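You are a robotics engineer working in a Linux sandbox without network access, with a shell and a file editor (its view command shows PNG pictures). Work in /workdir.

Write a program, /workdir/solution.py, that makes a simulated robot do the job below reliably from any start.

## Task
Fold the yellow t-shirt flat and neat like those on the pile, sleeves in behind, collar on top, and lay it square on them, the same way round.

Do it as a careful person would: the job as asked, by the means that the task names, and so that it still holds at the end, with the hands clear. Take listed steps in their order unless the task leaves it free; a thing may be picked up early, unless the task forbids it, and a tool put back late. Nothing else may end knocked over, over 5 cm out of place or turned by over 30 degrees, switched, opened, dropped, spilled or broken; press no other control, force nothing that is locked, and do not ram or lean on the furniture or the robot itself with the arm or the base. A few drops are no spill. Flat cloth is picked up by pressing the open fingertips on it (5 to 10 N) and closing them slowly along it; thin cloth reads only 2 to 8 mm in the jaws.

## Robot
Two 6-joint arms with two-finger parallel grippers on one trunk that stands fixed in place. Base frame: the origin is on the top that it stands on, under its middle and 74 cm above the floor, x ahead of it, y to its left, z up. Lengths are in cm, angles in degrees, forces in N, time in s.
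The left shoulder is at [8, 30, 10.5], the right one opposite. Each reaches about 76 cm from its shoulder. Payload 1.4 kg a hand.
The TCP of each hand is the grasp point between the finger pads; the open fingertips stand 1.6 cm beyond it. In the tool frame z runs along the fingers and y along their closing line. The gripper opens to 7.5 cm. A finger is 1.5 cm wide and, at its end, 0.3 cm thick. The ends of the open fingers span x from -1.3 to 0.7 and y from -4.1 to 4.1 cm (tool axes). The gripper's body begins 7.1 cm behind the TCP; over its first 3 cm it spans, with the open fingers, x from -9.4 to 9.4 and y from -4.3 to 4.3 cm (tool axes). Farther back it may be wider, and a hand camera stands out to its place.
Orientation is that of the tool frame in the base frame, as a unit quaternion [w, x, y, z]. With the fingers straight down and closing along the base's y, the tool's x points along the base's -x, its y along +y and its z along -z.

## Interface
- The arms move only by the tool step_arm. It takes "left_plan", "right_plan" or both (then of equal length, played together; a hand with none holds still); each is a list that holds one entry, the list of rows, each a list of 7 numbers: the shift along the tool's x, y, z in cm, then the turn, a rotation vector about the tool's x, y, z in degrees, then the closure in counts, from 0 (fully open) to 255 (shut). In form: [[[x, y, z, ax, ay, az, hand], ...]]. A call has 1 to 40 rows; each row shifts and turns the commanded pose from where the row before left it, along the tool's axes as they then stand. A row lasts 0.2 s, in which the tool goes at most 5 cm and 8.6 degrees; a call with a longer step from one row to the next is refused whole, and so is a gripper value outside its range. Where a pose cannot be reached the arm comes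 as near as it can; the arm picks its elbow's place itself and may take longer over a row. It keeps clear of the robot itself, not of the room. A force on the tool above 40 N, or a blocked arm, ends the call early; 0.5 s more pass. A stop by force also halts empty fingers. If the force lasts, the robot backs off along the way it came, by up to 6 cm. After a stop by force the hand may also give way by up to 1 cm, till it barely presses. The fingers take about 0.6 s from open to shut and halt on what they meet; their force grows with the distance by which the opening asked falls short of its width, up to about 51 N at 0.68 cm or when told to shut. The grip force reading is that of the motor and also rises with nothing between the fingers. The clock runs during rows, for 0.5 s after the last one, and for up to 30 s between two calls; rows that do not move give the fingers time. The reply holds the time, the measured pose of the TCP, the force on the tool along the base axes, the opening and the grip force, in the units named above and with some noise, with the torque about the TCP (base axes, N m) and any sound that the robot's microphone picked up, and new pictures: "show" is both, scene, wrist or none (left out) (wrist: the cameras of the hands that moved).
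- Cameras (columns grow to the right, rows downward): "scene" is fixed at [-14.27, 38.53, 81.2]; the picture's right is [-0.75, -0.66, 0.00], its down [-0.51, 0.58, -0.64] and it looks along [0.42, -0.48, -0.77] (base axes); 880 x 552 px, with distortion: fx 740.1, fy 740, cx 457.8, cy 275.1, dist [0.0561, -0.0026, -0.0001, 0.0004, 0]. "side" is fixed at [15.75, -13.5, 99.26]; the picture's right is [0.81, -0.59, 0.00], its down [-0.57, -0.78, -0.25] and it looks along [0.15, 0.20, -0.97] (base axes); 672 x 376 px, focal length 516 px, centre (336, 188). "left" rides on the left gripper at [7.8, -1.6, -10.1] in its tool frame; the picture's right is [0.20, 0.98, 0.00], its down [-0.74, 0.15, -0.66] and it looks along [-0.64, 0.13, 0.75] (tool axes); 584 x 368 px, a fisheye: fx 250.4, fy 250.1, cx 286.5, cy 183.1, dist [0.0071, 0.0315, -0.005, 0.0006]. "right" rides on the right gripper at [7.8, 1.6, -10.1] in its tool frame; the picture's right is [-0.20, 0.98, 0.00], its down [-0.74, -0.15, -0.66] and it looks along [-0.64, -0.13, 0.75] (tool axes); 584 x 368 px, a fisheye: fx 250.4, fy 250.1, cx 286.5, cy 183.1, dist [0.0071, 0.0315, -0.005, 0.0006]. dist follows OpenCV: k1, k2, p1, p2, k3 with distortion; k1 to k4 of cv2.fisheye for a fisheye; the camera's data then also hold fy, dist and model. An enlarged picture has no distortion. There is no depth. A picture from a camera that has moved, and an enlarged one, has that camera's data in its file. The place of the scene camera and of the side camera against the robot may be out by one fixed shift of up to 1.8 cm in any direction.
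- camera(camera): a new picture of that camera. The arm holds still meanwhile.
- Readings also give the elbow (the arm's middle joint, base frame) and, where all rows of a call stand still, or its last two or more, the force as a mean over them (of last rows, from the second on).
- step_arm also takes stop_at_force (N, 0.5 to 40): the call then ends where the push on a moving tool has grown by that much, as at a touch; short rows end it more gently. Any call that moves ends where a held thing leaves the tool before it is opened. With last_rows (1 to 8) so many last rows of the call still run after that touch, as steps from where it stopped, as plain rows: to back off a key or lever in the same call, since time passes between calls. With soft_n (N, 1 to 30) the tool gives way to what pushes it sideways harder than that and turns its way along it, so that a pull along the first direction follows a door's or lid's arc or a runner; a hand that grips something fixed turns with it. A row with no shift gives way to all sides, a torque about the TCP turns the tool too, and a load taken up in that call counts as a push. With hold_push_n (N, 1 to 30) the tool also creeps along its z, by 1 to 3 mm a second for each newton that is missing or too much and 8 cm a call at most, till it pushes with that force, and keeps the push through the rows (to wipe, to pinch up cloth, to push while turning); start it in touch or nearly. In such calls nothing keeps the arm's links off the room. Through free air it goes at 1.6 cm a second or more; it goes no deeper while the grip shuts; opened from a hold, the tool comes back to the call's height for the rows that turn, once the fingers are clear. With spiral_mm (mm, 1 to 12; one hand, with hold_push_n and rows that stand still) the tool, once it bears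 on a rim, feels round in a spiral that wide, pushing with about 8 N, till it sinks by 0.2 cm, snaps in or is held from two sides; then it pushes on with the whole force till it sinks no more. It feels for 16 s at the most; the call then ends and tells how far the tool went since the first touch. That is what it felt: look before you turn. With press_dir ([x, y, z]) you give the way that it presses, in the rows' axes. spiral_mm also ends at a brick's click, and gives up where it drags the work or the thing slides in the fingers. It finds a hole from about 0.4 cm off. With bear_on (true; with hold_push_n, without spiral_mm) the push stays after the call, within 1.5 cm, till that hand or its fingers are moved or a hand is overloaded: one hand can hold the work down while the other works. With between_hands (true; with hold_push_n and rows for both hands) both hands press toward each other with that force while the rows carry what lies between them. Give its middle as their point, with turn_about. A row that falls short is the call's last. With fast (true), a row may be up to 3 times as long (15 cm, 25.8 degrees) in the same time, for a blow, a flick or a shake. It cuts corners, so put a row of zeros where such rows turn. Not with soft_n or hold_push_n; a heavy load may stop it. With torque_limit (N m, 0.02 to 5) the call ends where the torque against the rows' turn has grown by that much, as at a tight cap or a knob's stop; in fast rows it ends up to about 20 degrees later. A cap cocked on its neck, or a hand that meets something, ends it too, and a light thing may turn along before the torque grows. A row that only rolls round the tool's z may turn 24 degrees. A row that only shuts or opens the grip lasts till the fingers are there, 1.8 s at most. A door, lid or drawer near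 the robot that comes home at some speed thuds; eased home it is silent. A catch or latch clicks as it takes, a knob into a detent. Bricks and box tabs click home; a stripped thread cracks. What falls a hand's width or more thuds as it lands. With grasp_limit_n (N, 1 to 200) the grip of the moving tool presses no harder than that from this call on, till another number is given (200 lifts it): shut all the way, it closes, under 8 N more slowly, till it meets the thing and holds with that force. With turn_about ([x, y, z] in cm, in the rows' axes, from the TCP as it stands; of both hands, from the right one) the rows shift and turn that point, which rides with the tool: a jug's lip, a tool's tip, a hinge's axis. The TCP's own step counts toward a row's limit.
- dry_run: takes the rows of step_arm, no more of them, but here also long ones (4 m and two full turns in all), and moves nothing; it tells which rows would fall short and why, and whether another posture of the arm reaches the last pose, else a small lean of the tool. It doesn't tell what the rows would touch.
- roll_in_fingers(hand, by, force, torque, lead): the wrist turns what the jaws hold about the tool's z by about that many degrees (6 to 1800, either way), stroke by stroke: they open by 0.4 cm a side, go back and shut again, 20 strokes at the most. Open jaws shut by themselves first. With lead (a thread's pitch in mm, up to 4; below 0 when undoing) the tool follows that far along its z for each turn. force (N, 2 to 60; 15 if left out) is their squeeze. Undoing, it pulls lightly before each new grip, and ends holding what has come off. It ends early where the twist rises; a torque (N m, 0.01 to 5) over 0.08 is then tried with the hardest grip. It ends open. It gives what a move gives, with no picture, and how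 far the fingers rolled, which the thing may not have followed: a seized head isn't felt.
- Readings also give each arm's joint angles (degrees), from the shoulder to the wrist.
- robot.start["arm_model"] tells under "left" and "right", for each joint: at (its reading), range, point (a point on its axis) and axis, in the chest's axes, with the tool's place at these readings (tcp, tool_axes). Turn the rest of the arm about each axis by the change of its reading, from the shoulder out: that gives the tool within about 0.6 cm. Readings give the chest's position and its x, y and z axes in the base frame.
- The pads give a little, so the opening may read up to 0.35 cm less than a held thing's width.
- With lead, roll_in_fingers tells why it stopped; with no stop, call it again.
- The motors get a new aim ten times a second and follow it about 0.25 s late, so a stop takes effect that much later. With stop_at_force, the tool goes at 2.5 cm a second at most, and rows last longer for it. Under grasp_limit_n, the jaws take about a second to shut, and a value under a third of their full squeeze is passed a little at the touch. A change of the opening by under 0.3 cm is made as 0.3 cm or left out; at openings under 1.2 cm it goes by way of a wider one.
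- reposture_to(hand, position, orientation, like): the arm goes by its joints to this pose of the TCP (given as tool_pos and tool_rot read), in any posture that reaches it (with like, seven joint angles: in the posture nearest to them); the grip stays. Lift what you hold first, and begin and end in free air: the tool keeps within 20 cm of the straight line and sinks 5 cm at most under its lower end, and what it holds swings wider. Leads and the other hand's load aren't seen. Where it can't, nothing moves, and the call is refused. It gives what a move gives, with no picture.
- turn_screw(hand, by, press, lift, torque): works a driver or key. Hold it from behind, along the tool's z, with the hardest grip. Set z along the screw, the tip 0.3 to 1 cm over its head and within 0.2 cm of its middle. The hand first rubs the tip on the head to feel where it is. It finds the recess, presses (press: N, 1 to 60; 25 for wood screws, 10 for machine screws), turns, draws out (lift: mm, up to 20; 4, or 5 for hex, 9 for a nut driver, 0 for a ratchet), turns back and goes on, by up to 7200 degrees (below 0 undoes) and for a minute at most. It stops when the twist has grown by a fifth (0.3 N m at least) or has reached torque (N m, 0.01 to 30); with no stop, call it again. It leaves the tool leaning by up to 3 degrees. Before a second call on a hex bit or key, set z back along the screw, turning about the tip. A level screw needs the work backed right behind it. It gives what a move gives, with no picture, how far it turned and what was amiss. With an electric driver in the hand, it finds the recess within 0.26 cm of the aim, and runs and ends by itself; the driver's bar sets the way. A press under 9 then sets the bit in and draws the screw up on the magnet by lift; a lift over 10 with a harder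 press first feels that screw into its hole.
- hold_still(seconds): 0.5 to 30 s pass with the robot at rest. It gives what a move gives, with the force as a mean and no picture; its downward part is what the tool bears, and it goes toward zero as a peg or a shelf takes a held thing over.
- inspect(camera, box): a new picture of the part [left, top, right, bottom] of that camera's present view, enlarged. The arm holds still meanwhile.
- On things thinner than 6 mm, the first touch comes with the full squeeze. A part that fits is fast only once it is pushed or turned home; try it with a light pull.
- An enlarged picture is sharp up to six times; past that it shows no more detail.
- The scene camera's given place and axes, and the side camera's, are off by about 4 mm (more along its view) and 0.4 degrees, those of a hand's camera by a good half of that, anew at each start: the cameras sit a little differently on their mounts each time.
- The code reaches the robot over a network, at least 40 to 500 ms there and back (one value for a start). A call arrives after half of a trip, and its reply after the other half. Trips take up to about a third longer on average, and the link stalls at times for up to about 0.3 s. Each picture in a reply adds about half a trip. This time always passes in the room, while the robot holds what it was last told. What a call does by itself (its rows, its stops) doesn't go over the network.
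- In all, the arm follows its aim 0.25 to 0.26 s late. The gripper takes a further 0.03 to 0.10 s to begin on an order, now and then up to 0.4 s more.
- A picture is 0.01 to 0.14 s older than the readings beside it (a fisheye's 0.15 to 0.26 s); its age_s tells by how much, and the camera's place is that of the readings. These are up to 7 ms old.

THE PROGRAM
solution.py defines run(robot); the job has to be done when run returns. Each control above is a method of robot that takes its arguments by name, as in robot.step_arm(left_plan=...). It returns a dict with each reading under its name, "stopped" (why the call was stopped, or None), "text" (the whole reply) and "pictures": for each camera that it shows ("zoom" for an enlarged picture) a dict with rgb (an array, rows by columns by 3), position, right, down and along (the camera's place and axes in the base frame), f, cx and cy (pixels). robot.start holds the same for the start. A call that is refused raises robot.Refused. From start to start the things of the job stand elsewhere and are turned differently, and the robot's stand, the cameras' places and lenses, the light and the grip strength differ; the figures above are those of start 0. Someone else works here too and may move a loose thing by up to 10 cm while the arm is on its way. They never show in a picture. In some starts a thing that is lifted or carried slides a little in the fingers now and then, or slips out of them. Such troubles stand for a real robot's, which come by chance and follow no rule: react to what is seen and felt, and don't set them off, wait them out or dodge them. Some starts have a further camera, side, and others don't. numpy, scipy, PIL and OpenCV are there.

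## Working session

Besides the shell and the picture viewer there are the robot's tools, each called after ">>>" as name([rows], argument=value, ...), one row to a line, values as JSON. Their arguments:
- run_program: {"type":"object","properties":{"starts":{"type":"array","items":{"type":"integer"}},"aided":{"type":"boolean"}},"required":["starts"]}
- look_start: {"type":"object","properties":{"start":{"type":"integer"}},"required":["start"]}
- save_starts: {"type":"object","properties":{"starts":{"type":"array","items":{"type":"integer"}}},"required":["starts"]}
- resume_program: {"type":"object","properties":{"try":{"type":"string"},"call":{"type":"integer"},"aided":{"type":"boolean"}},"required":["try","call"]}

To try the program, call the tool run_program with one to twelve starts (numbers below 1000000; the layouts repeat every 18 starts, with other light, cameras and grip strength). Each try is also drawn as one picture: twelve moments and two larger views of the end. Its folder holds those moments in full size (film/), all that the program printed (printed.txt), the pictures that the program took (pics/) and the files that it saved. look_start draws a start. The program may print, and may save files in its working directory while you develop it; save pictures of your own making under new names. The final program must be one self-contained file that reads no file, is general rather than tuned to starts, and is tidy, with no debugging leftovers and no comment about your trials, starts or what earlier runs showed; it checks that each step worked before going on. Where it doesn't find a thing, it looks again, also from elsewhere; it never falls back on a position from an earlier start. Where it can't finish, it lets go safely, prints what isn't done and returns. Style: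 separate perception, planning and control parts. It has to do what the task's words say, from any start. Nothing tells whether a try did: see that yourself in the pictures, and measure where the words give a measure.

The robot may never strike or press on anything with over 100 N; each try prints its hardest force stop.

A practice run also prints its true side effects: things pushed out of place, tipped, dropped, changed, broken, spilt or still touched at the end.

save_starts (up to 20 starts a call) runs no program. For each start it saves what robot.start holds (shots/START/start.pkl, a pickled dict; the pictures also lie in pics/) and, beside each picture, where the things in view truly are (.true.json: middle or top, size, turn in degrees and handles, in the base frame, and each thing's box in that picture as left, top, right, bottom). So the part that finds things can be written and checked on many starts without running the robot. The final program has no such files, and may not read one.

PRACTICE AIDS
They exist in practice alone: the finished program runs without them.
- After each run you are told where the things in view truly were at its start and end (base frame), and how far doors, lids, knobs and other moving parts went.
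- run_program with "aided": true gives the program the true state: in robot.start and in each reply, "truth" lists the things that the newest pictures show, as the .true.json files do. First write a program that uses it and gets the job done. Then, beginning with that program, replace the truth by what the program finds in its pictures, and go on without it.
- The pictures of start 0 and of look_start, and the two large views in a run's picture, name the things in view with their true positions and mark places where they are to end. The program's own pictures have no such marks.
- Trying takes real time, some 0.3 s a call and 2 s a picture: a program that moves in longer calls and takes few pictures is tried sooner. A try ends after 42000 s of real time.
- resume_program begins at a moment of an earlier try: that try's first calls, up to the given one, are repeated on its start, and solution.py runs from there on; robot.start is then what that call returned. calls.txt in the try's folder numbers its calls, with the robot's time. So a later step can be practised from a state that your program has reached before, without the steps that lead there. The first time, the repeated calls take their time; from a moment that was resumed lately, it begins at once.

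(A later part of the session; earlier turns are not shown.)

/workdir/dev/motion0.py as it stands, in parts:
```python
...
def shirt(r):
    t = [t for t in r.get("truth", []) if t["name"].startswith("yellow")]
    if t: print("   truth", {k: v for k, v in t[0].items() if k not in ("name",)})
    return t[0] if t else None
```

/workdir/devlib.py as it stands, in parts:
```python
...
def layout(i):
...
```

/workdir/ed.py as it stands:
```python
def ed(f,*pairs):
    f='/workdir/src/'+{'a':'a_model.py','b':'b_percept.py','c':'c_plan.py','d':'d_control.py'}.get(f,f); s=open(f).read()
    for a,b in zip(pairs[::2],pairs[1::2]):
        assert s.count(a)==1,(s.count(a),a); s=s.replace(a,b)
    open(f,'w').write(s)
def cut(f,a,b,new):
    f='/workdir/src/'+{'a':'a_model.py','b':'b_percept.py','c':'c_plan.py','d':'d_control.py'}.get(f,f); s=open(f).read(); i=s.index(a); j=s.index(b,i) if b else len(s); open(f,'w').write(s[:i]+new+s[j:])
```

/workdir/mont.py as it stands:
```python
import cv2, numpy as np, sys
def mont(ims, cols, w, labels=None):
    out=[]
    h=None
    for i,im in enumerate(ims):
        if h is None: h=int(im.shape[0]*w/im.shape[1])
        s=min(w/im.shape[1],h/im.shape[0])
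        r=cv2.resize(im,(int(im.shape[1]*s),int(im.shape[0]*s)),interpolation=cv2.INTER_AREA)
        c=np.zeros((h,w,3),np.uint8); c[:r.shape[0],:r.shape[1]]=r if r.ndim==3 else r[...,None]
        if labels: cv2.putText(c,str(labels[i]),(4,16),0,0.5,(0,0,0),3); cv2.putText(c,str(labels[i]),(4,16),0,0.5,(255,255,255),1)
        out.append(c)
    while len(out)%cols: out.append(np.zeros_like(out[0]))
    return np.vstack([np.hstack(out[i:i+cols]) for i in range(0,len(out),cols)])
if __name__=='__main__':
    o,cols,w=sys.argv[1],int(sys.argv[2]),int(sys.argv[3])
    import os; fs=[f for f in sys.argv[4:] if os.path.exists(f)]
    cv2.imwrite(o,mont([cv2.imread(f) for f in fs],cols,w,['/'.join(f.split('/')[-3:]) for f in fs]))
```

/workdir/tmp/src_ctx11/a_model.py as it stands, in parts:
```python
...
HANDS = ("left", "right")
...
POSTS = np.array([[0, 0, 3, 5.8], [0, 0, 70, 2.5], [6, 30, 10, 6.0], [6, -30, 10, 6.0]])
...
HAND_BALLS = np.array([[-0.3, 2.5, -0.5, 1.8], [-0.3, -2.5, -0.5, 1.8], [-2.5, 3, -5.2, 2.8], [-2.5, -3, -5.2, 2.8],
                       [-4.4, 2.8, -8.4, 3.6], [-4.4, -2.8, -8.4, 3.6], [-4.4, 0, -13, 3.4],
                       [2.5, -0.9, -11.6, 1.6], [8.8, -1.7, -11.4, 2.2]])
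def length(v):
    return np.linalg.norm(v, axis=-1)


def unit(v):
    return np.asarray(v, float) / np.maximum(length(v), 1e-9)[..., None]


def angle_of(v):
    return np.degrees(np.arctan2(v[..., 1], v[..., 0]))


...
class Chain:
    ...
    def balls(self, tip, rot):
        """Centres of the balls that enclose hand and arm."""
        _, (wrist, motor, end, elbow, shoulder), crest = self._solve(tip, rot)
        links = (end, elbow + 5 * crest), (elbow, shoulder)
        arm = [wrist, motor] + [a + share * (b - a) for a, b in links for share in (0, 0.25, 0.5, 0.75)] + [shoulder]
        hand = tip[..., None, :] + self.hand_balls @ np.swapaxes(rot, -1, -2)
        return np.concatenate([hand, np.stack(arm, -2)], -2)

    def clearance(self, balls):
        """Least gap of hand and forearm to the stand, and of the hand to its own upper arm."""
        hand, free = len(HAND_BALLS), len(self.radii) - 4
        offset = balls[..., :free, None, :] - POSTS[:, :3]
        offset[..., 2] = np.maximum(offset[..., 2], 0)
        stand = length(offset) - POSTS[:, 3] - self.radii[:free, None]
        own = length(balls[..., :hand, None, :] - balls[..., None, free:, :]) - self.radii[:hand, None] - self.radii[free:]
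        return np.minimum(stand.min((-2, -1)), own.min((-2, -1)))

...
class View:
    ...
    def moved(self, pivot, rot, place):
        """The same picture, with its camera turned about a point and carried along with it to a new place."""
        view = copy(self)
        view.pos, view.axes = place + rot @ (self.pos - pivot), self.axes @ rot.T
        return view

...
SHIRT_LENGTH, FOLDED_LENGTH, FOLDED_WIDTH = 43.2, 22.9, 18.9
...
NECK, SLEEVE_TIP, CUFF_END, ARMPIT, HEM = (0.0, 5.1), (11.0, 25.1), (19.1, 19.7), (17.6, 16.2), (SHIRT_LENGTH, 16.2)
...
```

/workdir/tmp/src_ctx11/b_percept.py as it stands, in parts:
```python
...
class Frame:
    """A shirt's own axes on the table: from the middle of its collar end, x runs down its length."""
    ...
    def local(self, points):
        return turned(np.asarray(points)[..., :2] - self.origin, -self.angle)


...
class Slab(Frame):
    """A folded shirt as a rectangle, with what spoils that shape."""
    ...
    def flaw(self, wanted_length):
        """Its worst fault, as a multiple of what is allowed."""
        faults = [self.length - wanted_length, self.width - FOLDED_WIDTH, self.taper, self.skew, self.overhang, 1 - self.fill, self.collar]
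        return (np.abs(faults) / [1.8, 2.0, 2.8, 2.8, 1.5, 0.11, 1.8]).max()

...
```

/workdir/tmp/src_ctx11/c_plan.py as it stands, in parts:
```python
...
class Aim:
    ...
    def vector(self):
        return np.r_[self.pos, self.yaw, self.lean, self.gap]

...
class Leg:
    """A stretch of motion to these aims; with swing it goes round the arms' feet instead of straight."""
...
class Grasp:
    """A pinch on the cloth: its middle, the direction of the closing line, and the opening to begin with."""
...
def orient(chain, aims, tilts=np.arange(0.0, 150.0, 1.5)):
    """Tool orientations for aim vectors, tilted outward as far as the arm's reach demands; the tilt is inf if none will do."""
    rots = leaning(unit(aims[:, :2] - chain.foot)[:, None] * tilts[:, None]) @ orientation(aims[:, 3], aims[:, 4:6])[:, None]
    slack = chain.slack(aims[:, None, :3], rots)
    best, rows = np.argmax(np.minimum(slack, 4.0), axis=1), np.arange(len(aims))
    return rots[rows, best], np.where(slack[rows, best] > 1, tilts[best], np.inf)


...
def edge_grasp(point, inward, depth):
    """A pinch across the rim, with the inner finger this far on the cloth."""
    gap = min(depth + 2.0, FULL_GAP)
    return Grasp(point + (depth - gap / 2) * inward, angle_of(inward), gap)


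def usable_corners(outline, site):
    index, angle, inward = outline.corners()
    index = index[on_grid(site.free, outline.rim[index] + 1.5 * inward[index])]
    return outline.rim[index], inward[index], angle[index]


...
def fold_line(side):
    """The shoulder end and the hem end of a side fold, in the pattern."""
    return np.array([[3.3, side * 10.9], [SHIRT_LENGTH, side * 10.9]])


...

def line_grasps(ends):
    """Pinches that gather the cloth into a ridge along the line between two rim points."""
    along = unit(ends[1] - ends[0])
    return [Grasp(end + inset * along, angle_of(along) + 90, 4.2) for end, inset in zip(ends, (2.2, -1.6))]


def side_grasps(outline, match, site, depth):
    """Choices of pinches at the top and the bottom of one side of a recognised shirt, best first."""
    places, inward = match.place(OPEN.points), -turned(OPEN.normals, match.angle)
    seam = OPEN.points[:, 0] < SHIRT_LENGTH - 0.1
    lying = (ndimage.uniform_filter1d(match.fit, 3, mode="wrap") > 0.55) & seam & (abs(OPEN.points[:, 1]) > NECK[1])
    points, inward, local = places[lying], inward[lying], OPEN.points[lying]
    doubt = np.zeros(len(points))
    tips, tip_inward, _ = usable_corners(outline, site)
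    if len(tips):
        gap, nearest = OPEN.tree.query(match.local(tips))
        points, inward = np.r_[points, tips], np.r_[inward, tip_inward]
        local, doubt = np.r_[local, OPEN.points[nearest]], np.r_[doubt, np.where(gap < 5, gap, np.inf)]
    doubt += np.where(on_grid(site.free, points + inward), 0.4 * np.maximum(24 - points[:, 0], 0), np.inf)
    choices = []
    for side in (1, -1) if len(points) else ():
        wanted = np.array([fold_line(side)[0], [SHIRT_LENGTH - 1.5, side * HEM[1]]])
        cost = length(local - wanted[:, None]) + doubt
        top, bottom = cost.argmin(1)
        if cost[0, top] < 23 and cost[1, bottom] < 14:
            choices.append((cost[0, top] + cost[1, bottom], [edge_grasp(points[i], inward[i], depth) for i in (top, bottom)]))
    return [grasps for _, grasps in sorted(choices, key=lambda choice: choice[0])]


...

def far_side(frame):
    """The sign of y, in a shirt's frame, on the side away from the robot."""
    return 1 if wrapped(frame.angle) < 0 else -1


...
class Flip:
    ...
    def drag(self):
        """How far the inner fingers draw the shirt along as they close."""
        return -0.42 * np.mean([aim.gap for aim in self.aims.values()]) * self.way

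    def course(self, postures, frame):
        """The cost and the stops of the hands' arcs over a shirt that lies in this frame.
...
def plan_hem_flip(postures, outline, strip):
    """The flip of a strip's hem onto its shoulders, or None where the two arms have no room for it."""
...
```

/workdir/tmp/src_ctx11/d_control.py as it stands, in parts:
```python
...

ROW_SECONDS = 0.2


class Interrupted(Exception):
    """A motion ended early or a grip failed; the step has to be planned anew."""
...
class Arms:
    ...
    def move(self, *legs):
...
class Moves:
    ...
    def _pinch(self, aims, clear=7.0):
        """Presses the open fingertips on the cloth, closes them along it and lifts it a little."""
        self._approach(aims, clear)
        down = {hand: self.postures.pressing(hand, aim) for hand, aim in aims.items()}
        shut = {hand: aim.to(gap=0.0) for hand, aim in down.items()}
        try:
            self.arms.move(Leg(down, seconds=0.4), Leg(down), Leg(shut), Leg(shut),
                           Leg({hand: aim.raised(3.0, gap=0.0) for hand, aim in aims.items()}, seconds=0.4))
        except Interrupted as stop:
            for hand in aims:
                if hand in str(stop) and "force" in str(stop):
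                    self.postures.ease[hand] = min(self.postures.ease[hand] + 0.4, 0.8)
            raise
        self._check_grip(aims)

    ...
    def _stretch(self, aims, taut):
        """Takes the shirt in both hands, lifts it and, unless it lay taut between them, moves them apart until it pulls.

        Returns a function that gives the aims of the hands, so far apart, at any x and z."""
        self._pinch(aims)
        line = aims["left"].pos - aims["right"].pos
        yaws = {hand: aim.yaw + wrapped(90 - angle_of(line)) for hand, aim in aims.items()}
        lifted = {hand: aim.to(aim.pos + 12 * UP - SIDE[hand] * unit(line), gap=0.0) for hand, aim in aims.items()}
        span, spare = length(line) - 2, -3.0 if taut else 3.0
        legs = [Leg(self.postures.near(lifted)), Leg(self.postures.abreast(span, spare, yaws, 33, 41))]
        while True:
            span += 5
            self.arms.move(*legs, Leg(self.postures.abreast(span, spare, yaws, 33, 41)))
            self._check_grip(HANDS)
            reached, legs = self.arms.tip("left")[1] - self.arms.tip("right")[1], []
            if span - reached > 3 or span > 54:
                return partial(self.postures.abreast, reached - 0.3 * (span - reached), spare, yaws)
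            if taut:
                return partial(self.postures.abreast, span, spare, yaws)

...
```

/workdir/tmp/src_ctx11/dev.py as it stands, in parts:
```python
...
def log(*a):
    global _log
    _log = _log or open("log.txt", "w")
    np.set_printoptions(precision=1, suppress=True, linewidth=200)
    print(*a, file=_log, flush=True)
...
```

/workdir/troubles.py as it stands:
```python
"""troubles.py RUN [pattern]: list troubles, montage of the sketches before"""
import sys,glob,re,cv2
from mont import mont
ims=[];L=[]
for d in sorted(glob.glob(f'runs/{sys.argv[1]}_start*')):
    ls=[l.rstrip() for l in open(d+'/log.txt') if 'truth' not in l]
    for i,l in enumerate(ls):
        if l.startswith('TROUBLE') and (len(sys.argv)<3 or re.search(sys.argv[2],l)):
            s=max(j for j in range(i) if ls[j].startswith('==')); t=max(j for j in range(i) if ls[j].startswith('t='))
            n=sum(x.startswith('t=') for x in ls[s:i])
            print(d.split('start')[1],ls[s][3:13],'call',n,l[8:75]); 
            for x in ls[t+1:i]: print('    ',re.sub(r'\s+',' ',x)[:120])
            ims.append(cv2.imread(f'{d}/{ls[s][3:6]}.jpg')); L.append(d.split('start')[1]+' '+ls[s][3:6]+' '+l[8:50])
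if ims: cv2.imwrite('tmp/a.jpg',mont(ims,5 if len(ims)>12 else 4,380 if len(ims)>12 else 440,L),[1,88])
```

View /workdir/tmp/a.jpg

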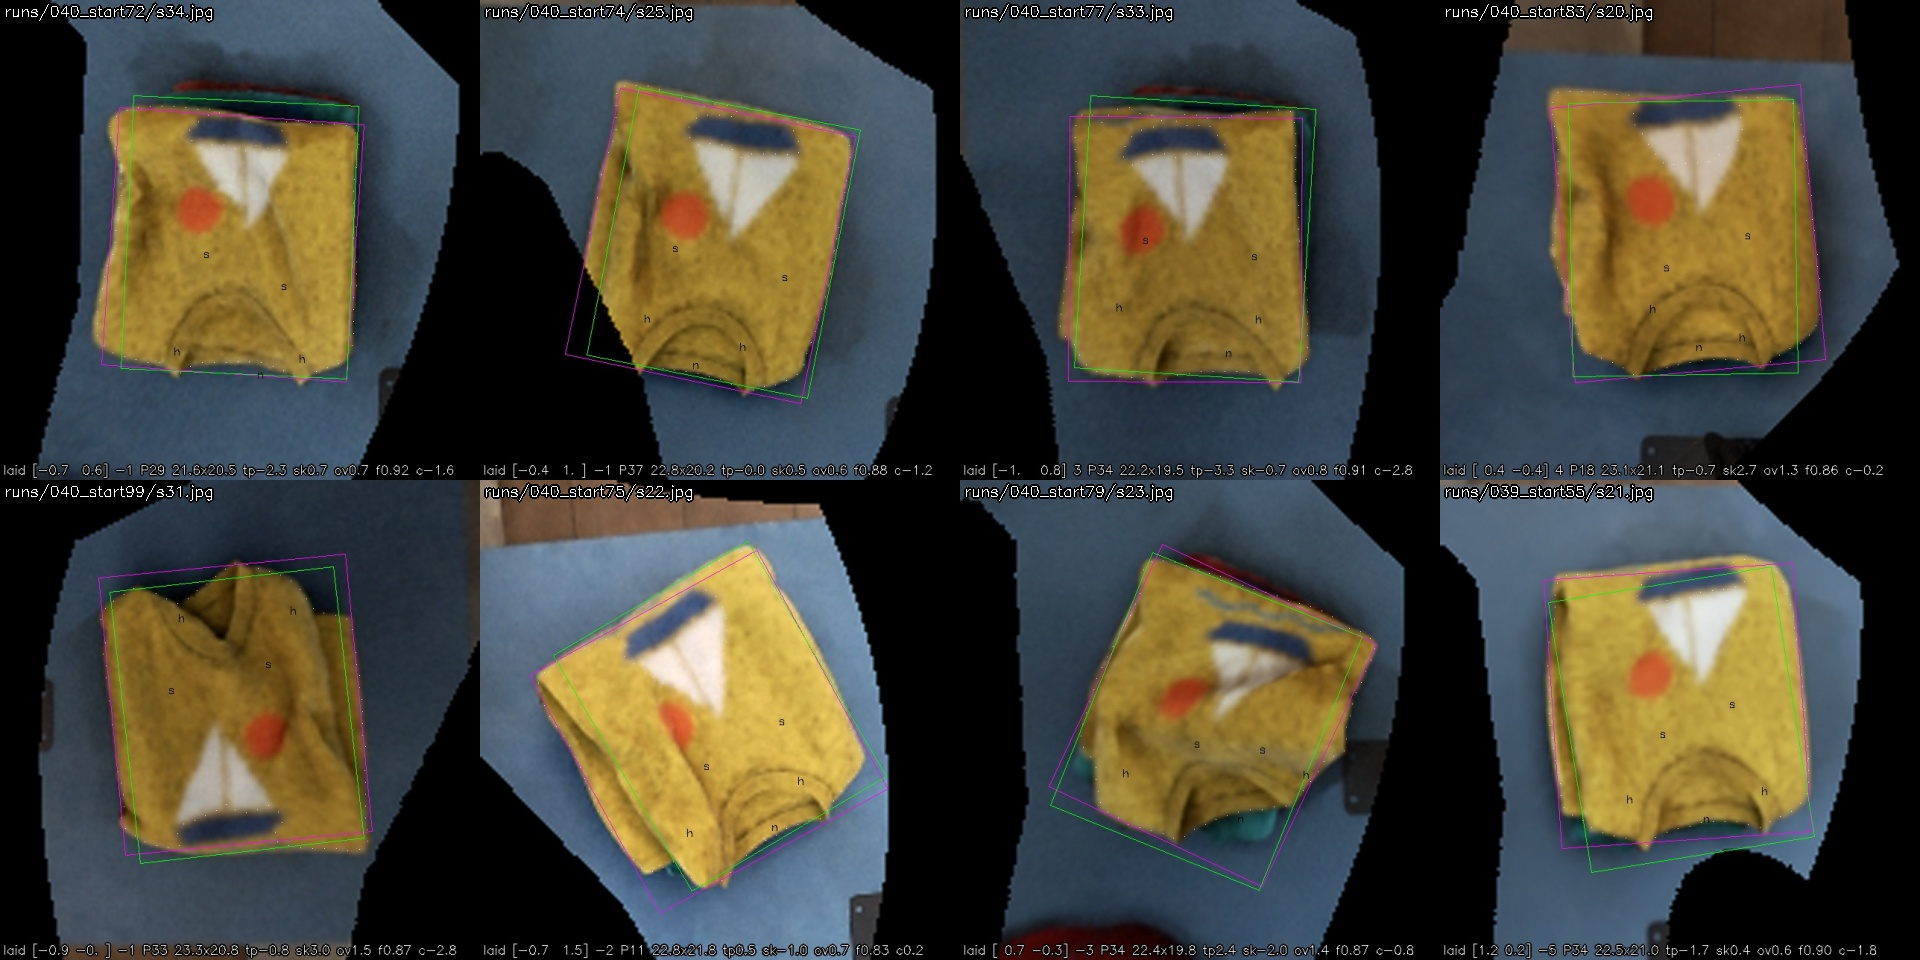

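```bash
cd /workdir && cp -r src tmp/src_ctx11 && python - <<'E'
exec(open('devlib.py').read())
pile,site,P=layout(0)
c=P.chains['left']; print(c.range, c.foot, c.shoulder, c.links, c.wrist_in_tool)
E
```

```text
[[-148.  173.]
 [ -88.  118.]
 [   2.  175.]
 [ -88.   88.]
 [   2.  178.]
 [-118.  118.]] [ 6. 30.] (np.float64(2.000099997500125), np.float64(10.48)) [26.4 25.2  7.4] [ -4.1  -0.  -18.2]
```

```bash
cd /workdir && python troubles.py 040 | cut -c1-150; grep -h -B7 -A3 "t=.*force" runs/040_start88/log.txt | grep -v truth | cut -c1-220 | head -50
```

```text
72 s07 corner call 2 a hand holds no cloth
      left aim [15.3 20.8 3. 27.8 0. 0. 0. ] err [ 0.1 -0.3 -0.4] w 0.03 F [0.3, -0.4, -1.6]
      right aim [ 42.7 -12.6 3. 74.1 0. 0. 0. ] err [-0.2 0.3 -0.8] w 0.24 F [-1.9, 0.5, -1.0]
76 s20 corner call 2 stopped in row 3 (right hand): the force on the tool passed its lim
      left aim [14.1 19.6 3. 34.6 0. 0. 0. ] err [-0.3 0.3 -2.5] w 4.9 F [1.1, 1.1, 3.5]
      right aim [42.5 -9. 3. 87. 0. 0. 0. ] err [-0.5 0.2 -2.7] w 4.99 F [-0.8, 1.0, 4.0]
77 s07 side 4 call 3 a pose was out of reach
      left aim [ 33. 13.3 41. -90. 0. 0. 0. ] err [-10. 1.7 -26.6] w 0.5 F [-1.6, -0.4, -1.1]
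      right aim [ 33. -13.3 41. -90. 0. 0. 0. ] err [ 9.6 27.2 -25.9] w 0.27 F [1.6, 2.3, 1.3]
77 s10 side 3 call 2 stopped in row 3 (right hand): the force on the tool passed its lim
      left aim [43.4 2.8 3. 44.2 0. 0. 0. ] err [-1.9 0.2 -2.4] w 4.86 F [-4.2, 2.4, -0.4]
      right aim [ 37.2 -19. 3. 74.2 2. 7.2 0. ] err [-1.9 -0.5 -2.7] w 4.83 F [0.2, 0.4, 3.7]
81 s06 side 3 call 2 a hand holds no cloth
      left aim [ 15.8 -18.2 3. -72.7 11.1 -35.8 0. ] err [ 0.7 -0.3 -1.1] w 0.46 F [0.7, -1.2, -0.9]
      right aim [ 48.6 -15.5 3. 43.5 32.6 31. 0. ] err [ 0. 0.2 -0.9] w 0.0 F [-0.3, 0.3, -1.4]
81 s11 first  call 2 stopped in row 3 (right hand): the force on the tool passed its lim
      left aim [ 37. 19.1 3. -94.3 -0. -0. 0. ] err [-0.3 0.3 -3. ] w 5.12 F [-1.0, -0.1, 3.5]
      right aim [ 42.2 -10. 3. 85.7 0. 0. 0. ] err [-0.2 0.1 -2.7] w 4.49 F [-0.1, 0.2, 2.5]
84 s13 corner call 2 a pose was out of reach
      left aim [ 42.3 12.7 3. -46.6 0. -0. 0. ] err [-0.2 -0.4 -1.5] w 4.92 F [-0.4, 0.7, 1.3]
      right aim [ 13.5 -20.1 3. 108. 4.6 -14.3 0. ] err [ 0.2 -0.1 -0.3] w 4.88 F [1.7, -0.5, 1.9]
84 s14 corner call 2 a pose was out of reach
      left aim [ 41.9 12.3 3. -47.1 0. -0. 0. ] err [-0.1 0.1 -2.6] w 6.02 F [0.1, -0.7, 2.5]
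      right aim [ 14. -20. 3. 107.6 2.3 -7.1 0. ] err [ 0. 0.1 -0.4] w 6.08 F [1.2, 0.7, 2.0]
84 s15 should call 2 a pose was out of reach
      left aim [ 41.6 12. 3. -37.1 0. -0. 0. ] err [-0.1 -0.1 -2.6] w 7.0 F [0.2, -0.1, 1.1]
      right aim [ 14.5 -19.8 3. 107.6 -0. 0. 0. ] err [-0. 0. -0.3] w 6.96 F [1.5, 0.6, 1.4]
84 s18 side 4 call 2 a hand holds no cloth
      left aim [ 39.9 -0.1 3. -77.9 1.6 -7.3 0. ] err [ 0.6 -0.3 -0.8] w 0.0 F [-4.1, 2.8, -0.2]
      right aim [ 21.2 -19.2 3. 34.4 -6.2 -4.2 0. ] err [-0.3 0.1 -0.9] w 0.64 F [0.6, 1.0, -1.7]
84 s19 side 4 call 2 stopped in row 3 (left hand): the force on the tool passed its limi
      left aim [ 39.5 -0.5 3. -76.7 0. -0. 0. ] err [ 0.2 0.3 -2.2] w 6.02 F [-3.2, 4.2, -0.6]
      right aim [ 21.4 -19.6 3. 35.6 0. 0. 0. ] err [-0.6 -0.5 -2.1] w 5.96 F [0.3, 0.1, -1.3]
88 s06 side 4 call 2 a hand holds no cloth
      left aim [22. 8.8 3. -2.5 37.5 -1.6 0. ] err [ 0.4 -0.1 -0.3] w 0.0 F [0.0, 0.0, -2.0]
      right aim [43.7 7.9 3. -2.5 22.5 -1. 0. ] err [-0. -0. -1.2] w 0.2 F [-0.3, -2.2, -1.5]
88 s07 side 4 call 3 a hand does not get where it should
      left aim [ 44.5 -21.3 2.5 -20.1 42.3 -15.5 6. ] err [ 0.5 -0.4 0. ] w 5.85 F [-2.9, 6.3, -0.1]
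      right aim [ 21.9 -21.2 2.5 -0.1 45. -0.1 6. ] err [0.2 0. 1.7] w 5.85 F [1.1, 0.2, 1.0]
88 s08 side 4 call 3 a hand does not get where it should
      left aim [ 44.6 -20.7 2.5 -19.9 42.3 -15.3 7. ] err [ 0.3 -0.1 -0.1] w 7.06 F [-5.5, 7.2, -1.2]
      right aim [ 22. -20.7 2.5 0.1 45. 0.1 7. ] err [-0.1 0.1 1.8] w 7.02 F [1.5, 0.5, 2.4]
99 s06 corner call 2 a pose was out of reach
      left aim [ 12.4 17.7 3. -118.1 -0. -0. 0. ] err [ 0.1 -0.1 -0.7] w 5.1 F [-0.8, -0.8, 0.3]
      right aim [ 45.9 -12.1 3. 70.4 15.1 42.4 0. ] err [-0. -0.1 -2. ] w 4.89 F [0.4, 0.1, 1.5]
99 s07 corner call 2 a pose was out of reach
      left aim [ 12.9 17.5 3. -118.1 -0. -0. 0. ] err [ 0.1 0.1 -0.7] w 6.11 F [-0.5, -0.4, 0.7]
      right aim [ 45.4 -11.9 3. 69.1 13.4 35. 0. ] err [ 0.6 -0. -2.1] w 6.08 F [0.0, 0.5, 3.2]
99 s23 strip  call 2 a hand holds no cloth
      left aim [31.3 17.4 3. 18.2 -5.8 -1.4 0. ] err [-0.5 -0. -0.6] w 0.26 F [0.8, -0.1, -1.5]
      right aim [18.5 14.4 3. 18.2 35.1 8.1 0. ] err [-1.1 0.3 -0.5] w 0.0 F [-0.4, -2.1, -1.1]
```

View /workdir/tmp/a.jpg

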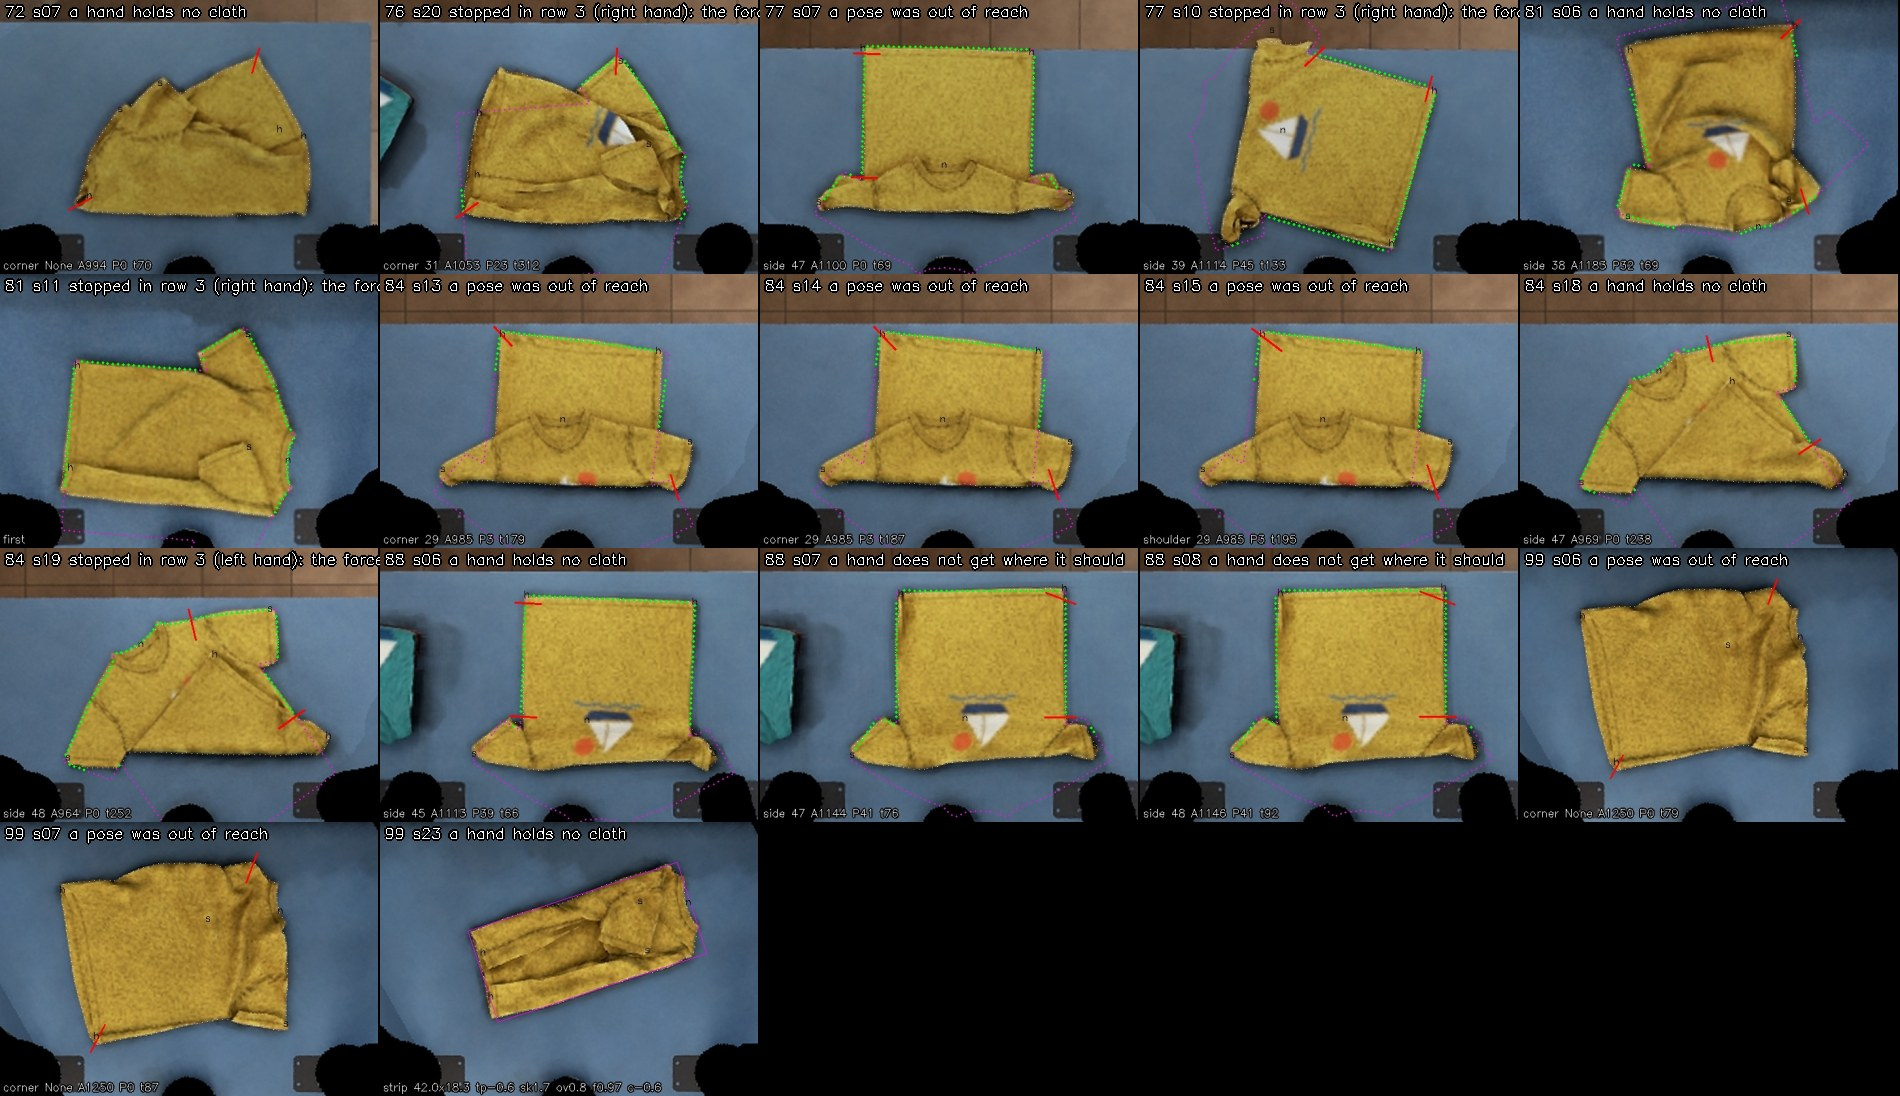

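```bash
cd /workdir && cat > tmp/cl.py <<'E'
exec(open('devlib.py').read())
import re
pile,site,P=layout(0)
def parts(h,v):
    c=P.chains[h]; v=np.array(v,float)[None]; R=orient(c,v)[0]; b=c.balls(v[:,:3],R)[0]
    hand,free=len(HAND_BALLS),len(c.radii)-4
    off=b[:free,None]-POSTS[:,:3]; off[...,2]=np.maximum(off[...,2],0)
    st=length(off)-POSTS[:,3]-c.radii[:free,None]
    own=length(b[:hand,None]-b[None,free:])-c.radii[:hand,None]-c.radii[free:]
    return round(st.min(),1),tuple(map(int,np.unravel_index(st.argmin(),st.shape))),round(own.min(),1),tuple(map(int,np.unravel_index(own.argmin(),own.shape)))
for h,v in [('right',[13.5,-20.1,2.5,108,4.6,-14.3,5]),('right',[14,-20,2.5,107.6,2.3,-7.1,5]),('right',[14.5,-19.8,2.5,107.6,0,0,5]),('left',[12.4,17.7,2.3,-118,0,0,5]),('right',[21.9,-21.2,4.2,0,45,0,6])]:
    print(h,v,parts(h,v),parts(h,v[:2]+[0]+v[3:]))
rows=[]
for d in glob.glob('runs/03[19]_*')+glob.glob('runs/040_*'):
    ls=open(d+'/log.txt').read().split('\n'); bad=False
    for l in ls:
        if l.startswith('t='): bad=len(l)>50; last=l
        m=re.search(r'(left|right) aim \[(.*?)\]',l)
        if m:
            v=[float(x) for x in m[2].split()]
            if v[2]==3 and v[6]==0:
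                v[2]=0; p=parts(m[1],v); rows.append((min(p[0],p[2]),p,m[1],v,last[30:230] if bad else ''))
for r in sorted(rows,key=lambda r:r[0])[:30]: print(*r)
E
python tmp/cl.py | sed 's/np.float64//g'
```

```text
right [13.5, -20.1, 2.5, 108, 4.6, -14.3, 5] ((3.0), (1, 3), (2.1), (8, 2)) ((1.8), (8, 3), (2.2), (8, 2))
right [14, -20, 2.5, 107.6, 2.3, -7.1, 5] ((2.9), (8, 3), (2.9), (8, 2)) ((1.6), (8, 3), (2.3), (8, 3))
right [14.5, -19.8, 2.5, 107.6, 0, 0, 5] ((2.9), (8, 3), (3.5), (3, 3)) ((1.9), (8, 3), (2.7), (8, 3))
left [12.4, 17.7, 2.3, -118, 0, 0, 5] ((2.9), (8, 2), (3.6), (8, 3)) ((2.1), (8, 2), (2.7), (8, 3))
right [21.9, -21.2, 4.2, 0, 45, 0, 6] ((2.3), (8, 3), (3.0), (7, 3)) ((2.3), (9, 3), (3.0), (6, 3))
1.5 ((1.6), (2, 2), (1.5), (4, 3)) left [14.2, 19.9, 0, 36.0, 0.0, 0.0, 0.0] 
1.6 ((1.6), (2, 2), (1.7), (4, 3)) left [14.4, 20.6, 0, 31.4, 0.0, 0.0, 0.0] 
1.6 ((1.6), (8, 3), (2.3), (8, 3)) right [14.0, -20.0, 0, 107.6, 2.3, -7.1, 0.0]  right hand out of reach, approached as far as the arm can: row 1 (row 1: the arm would meet the robot's body; short by 1.4 cm and 0.0 degrees)
1.6 ((1.8), (8, 3), (1.6), (8, 3)) right [21.4, -19.6, 0, 35.6, 0.0, 0.0, 0.0]  stopped in row 3 (left hand): the force on the tool passed its limit at 50 N (the readings are from after the stop); the commanded pose is now the measured one stops so far: 1, the hardest at 50 N st
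1.6 ((1.7), (2, 2), (1.6), (4, 3)) left [14.3, 19.9, 0, 35.2, 0.0, 0.0, 0.0] 
1.7 ((1.7), (2, 3), (1.8), (4, 3)) right [13.3, -19.2, 0, -34.5, -6.2, 4.2, 0.0] 
1.7 ((1.8), (2, 2), (1.7), (4, 3)) left [14.1, 19.6, 0, 34.6, 0.0, 0.0, 0.0] stopped in row 3 (right hand): the force on the tool passed its limit at 41 N (the readings are from after the stop); the commanded pose is now the measured one stops so far: 1, the hardest at 41 N st
1.7 ((1.7), (2, 3), (2.3), (4, 3)) right [17.1, -24.6, 0, -53.9, -4.4, 6.1, 0.0] 
1.8 ((1.8), (8, 3), (2.2), (8, 2)) right [13.5, -20.1, 0, 108.0, 4.6, -14.3, 0.0]  right hand out of reach, approached as far as the arm can: row 1 (row 1: the arm would meet the robot's body; short by 1.4 cm and 0.0 degrees)
1.9 ((1.9), (2, 3), (1.9), (4, 3)) right [14.7, -20.1, 0, -35.7, 0.0, -0.0, 0.0]  stopped in row 3 (left hand): the force on the tool passed its limit at 41 N (the readings are from after the stop); the commanded pose is now the measured one stops so far: 1, the hardest at 41 N st
1.9 ((1.9), (8, 3), (2.7), (8, 3)) right [14.5, -19.8, 0, 107.6, -0.0, 0.0, 0.0]  right hand out of reach, approached as far as the arm can: row 1 (row 1: the arm would meet the robot's body; short by 1.4 cm and 0.0 degrees)
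2.0 ((3.4), (8, 2), (2.0), (8, 2)) left [19.6, 21.4, 0, -43.1, -10.9, 10.3, 0.0] 
2.1 ((4.4), (8, 3), (2.1), (8, 2)) right [18.7, -22.3, 0, 38.1, -17.7, -13.9, 0.0]   stops so far: 1, the hardest at 40 N
2.1 ((2.1), (8, 2), (2.7), (8, 3)) left [12.4, 17.7, 0, -118.1, -0.0, -0.0, 0.0]  left hand out of reach, approached as far as the arm can: row 1 (row 1: the arm would meet the robot's body; short by 0.9 cm and 0.0 degrees)
2.1 ((2.3), (4, 2), (2.1), (4, 3)) left [14.6, 17.9, 0, 45.3, 0.0, 0.0, 0.0] 
2.2 ((2.4), (4, 3), (2.2), (4, 3)) right [15.5, -19.2, 0, -44.4, 0.0, -0.0, 0.0] 
2.2 ((2.3), (2, 3), (2.2), (4, 3)) right [14.9, -19.7, 0, -35.7, 0.0, -0.0, 0.0] 5  stops so far: 1, the hardest at 41 N
2.2 ((2.2), (3, 3), (2.2), (5, 3)) right [16.0, -21.1, 0, 124.1, -0.0, 0.0, 0.0] 
2.3 ((2.5), (4, 3), (2.3), (4, 3)) right [13.8, -18.0, 0, -34.6, 0.0, -0.0, 0.0] 
2.3 ((2.4), (2, 3), (2.3), (4, 3)) right [16.7, -21.3, 0, -46.9, 0.0, -0.0, 0.0] 
2.3 ((3.7), (8, 2), (2.3), (8, 2)) left [19.3, 20.7, 0, -38.4, -11.8, 9.3, 0.0] 
2.4 ((2.4), (3, 2), (2.6), (5, 3)) left [15.8, 21.3, 0, -116.2, -0.0, -0.0, 0.0] 
2.4 ((2.4), (2, 2), (2.4), (4, 3)) left [14.7, 19.6, 0, 32.0, 0.0, 0.0, 0.0] 
2.5 ((2.7), (4, 2), (2.5), (4, 3)) left [15.3, 18.6, 0, 43.4, 0.0, 0.0, 0.0] 
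2.5 ((2.5), (8, 0), (12.9), (4, 3)) left [22.0, 8.8, 0, -2.5, 37.5, -1.6, 0.0] 
2.5 ((2.5), (2, 2), (2.8), (4, 3)) left [15.3, 20.8, 0, 27.8, 0.0, 0.0, 0.0] 
2.6 ((2.6), (8, 2), (3.2), (8, 3)) left [13.8, 18.4, 0, -114.4, -0.0, -0.0, 0.0] 
2.6 ((2.8), (5, 0), (2.6), (8, 2)) left [11.0, 15.0, 0, -86.5, -1.4, 22.5, 0.0] 
2.6 ((2.6), (8, 2), (3.2), (8, 3)) left [12.9, 17.5, 0, -118.1, -0.0, -0.0, 0.0] left hand out of reach, approached as far as the arm can: row 1 (row 1: the arm would meet the robot's body; short by 1.4 cm and 0.0 degrees)
2.7 ((2.7), (8, 0), (25.6), (8, 1)) left [15.8, -18.2, 0, -72.7, 11.1, -35.8, 0.0] 
```

```bash
cd /workdir && cat > tmp/e1.py <<'E'
from ed import *
ed('a','''self.radii[:free, None]
''','''self.radii[:free, None]
        stand[..., hand - 1, 2:] -= 1.4  # The robot keeps its cameras farther off the arms' feet.
''')
ed('c','''    return np.array([[3.3, side * 10.9], [SHIRT_LENGTH, side * 10.9]])''','''    return np.array([[3.0, side * 10.1], [SHIRT_LENGTH, side * 11.1]])''',
'''def line_grasps(ends):
    """Pinches that gather the cloth into a ridge along the line between two rim points."""
    along = unit(ends[1] - ends[0])
    return [Grasp(end + inset * along, angle_of(along) + 90, 4.2) for end, inset in zip(ends, (2.2, -1.6))]''',
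'''def line_grasps(ends, depth):
    """Pinches that gather the cloth into a ridge along the line between two rim points."""
    along = unit(ends[1] - ends[0])
    return [Grasp(end + inset * along, angle_of(along) + 90, 4.2) for end, inset in zip(ends, (2.2, -0.6 * depth))]''',
'''        cost = length(local - wanted[:, None]) + doubt''','''        cost = length((local - wanted[:, None]) * [[[1.4, 0.7]], [[1.0, 1.0]]]) + doubt''',
'''def far_side(frame):''','''def sleeve_grasps(outline, match, site, depth):
    """Choices of one pinch, the nearest to a sleeve's tip first. Hanging from there brings front and back into line again."""
    points, inward, _ = usable_corners(outline, site)
    return [[edge_grasp(points[i], inward[i], depth)] for i in np.argsort(length(abs(match.local(points)) - SLEEVE_TIP))]


def far_side(frame):''')
ed('b','''[1.8, 2.0, 2.8, 2.8, 1.5, 0.11, 1.8]''','''[1.8, 2.0, 2.8, 2.8, 1.5, 0.11, 2.2]''')
ed('d','''self.arms.move(Leg(down, seconds=0.4), Leg(down)''','''self.arms.move(Leg(down, seconds=0.8), Leg(down)''',
'''        self._pinch(aims)
        line = aims''','''        self._pinch(aims)
        if taut and min(map(self.arms.width, HANDS)) < BOTH_LAYERS:
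            raise Interrupted("a hand holds only one layer")
        line = aims''',
'''ROW_SECONDS = 0.2
''','''ROW_SECONDS = 0.2
BOTH_LAYERS = 0.265  # The least opening of a hand that has pinched up front and back of the shirt.
''')
E
PYTHONPATH=. python tmp/e1.py; grep -h "slab.*strip" runs/040_start{81,99}/log.txt; cat > tmp/hf.py <<'E'
exec(open('devlib.py').read())
class O: rim=np.zeros((3,2))
pile,site,P=layout(int(sys.argv[1]))
for sign in (1,-1):
  for ang in (98,104,110,116,122):
    print(sign*ang,' | '.join(''.join('#' if plan_hem_flip(P,O,Slab(np.zeros(2),0,42.5,18.5).moved([x,sign*y],sign*ang)) else '.' for y in range(-8,9,2)) for x in (24,26,28,30,32)),flush=True)
E
time python tmp/hf.py 9
```

```text
   slab [ 18.4 -19.2] 83.6 strip 43.0x19.1 tp-0.5 sk-0.5 ov0.6 f0.98 c-1.0
   slab [ 37.2 -25.5] 105.8 strip 42.4x18.9 tp-2.0 sk0.2 ov0.6 f0.97 c-0.4
   slab [ 37.6 -25.6] 106.2 strip 42.2x19.0 tp-2.6 sk0.2 ov0.8 f0.96 c-0.2
   slab [ 18.8 -19. ] 83.3 strip 42.5x18.2 tp-0.4 sk1.3 ov0.7 f0.98 c-1.0
   slab [ 36.9 -22.9] 105.9 strip 41.8x18.1 tp-1.0 sk2.3 ov1.1 f0.96 c-0.6
   slab [ 38.8 -25.3] 108.8 strip 42.1x18.2 tp-0.8 sk0.7 ov0.5 f0.97 c-1.0
   slab [ 37.3 -22.7] 109.3 strip 42.6x18.1 tp-0.1 sk1.3 ov0.6 f0.97 c-0.6
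   slab [ 37.9 -23.4] 108.2 strip 42.0x18.3 tp-0.6 sk1.7 ov0.8 f0.97 c-0.6
   slab [ 37.9 -23.1] 108.3 strip 42.9x18.3 tp-0.6 sk0.8 ov0.3 f0.98 c-0.6
98 ......... | ......... | ......... | ......... | .........
104 ......... | ......... | ......... | ......... | .........
110 ......... | ......... | ......... | ......... | ...#.....
116 ......... | ......... | ......... | ....#.... | .........
122 ......... | ......... | ......... | ......... | .........
-98 ......... | ......... | ......... | ......... | .........
-104 ......... | ......... | ......... | ......... | .........
-110 ......... | ......... | ......... | ......... | ...#.....
-116 ......... | ......... | ......... | ....#.... | .........
-122 ......... | ......... | ......... | ......... | .........
real	0m9.038s
user	0m9.050s
sys	0m0.100s
```

```bash
cd /workdir && cat > tmp/hf2.py <<'E'
exec(open('devlib.py').read())
class O: rim=np.zeros((3,2))
pile,site,P=layout(9); site.reach=70
for sign in (1,):
  for ang in (98,104,110,116,122):
   for x in (24,26,28,30,32):
    row=[]
    for y in range(-8,9,2):
        s=Slab(np.zeros(2),0,42.5,18.5).moved([x,sign*y],sign*ang); f=plan_hem_flip(P,O,s)
        if not f: row.append('     .     '); continue
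        c,stops=f.course(P,Frame(s.origin+f.drag(),s.angle))
        fr=[]
        for st in stops:
            m=0
            for h,a in st.items():
                ch=P.chains[h]; v=a.vector()[None]; m=max(m,(ch.balls(v[:,:3],orient(ch,v)[0])[0,:,0]+ch.radii).max())
            fr.append(m)
        row.append(f'{c:3.0f} {max(fr[:4]):.0f} {max(fr):.0f}  ')
    print(ang,x,''.join(row),flush=True)
E
python tmp/hf2.py
```

```text
98 24      .          .          .          .          .          .          .          .          .     
98 26      .          .          .          .          .          .          .          .          .     
98 28      .          .          .          .          .          .          .          .          .     
98 30      .          .          .          .          .          .          .          .          .     
98 32      .          .          .          .          .          .          .          .          .     
104 24      .          .          .          .          .          .          .          .          .     
104 26      .          .          .          .          .          .          .          .          .     
104 28      .          .          .          .          .          .          .          .          .     
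104 30      .          .          .          .          .          .          .          .          .     
104 32      .          .      85 53 54       .          .          .          .          .          .     
110 24 102 54 54       .          .          .          .          .          .          .          .     
110 26  92 53 53   89 55 55       .          .          .          .          .          .          .     
110 28  92 54 54   79 55 55   84 55 55   78 55 56       .          .          .          .          .     
110 30  86 56 56   83 56 56   74 57 57   59 53 55       .          .          .          .          .     
110 32  82 56 56   73 56 56   73 56 56   50 55 56   68 58 58       .          .          .          .     
116 24      .      96 55 55   88 56 56       .          .          .          .          .          .     
116 26      .      79 56 56   77 56 56   75 55 55       .          .          .          .          .     
116 28  77 55 55   76 57 57   76 56 57   65 56 56   44 52 55       .          .          .          .     
116 30      .      73 57 57   61 56 57   53 56 56   41 55 55   54 59 59       .          .          .     
116 32      .      63 57 57   63 58 58   60 58 58   40 55 56   28 54 54       .          .      85 61 62  
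122 24      .          .          .          .          .          .          .          .          .     
122 26      .          .      71 57 57   65 57 57   57 56 56       .          .          .          .     
122 28      .          .      64 58 58   65 58 59   50 56 57   49 59 59       .          .          .     
122 30      .      60 58 59   61 59 59   55 58 58   44 57 58   32 55 57   28 58 59       .          .     
122 32      .      67 59 59   65 59 59   64 61 61   45 58 59   34 58 59   24 58 58       .          .     
```

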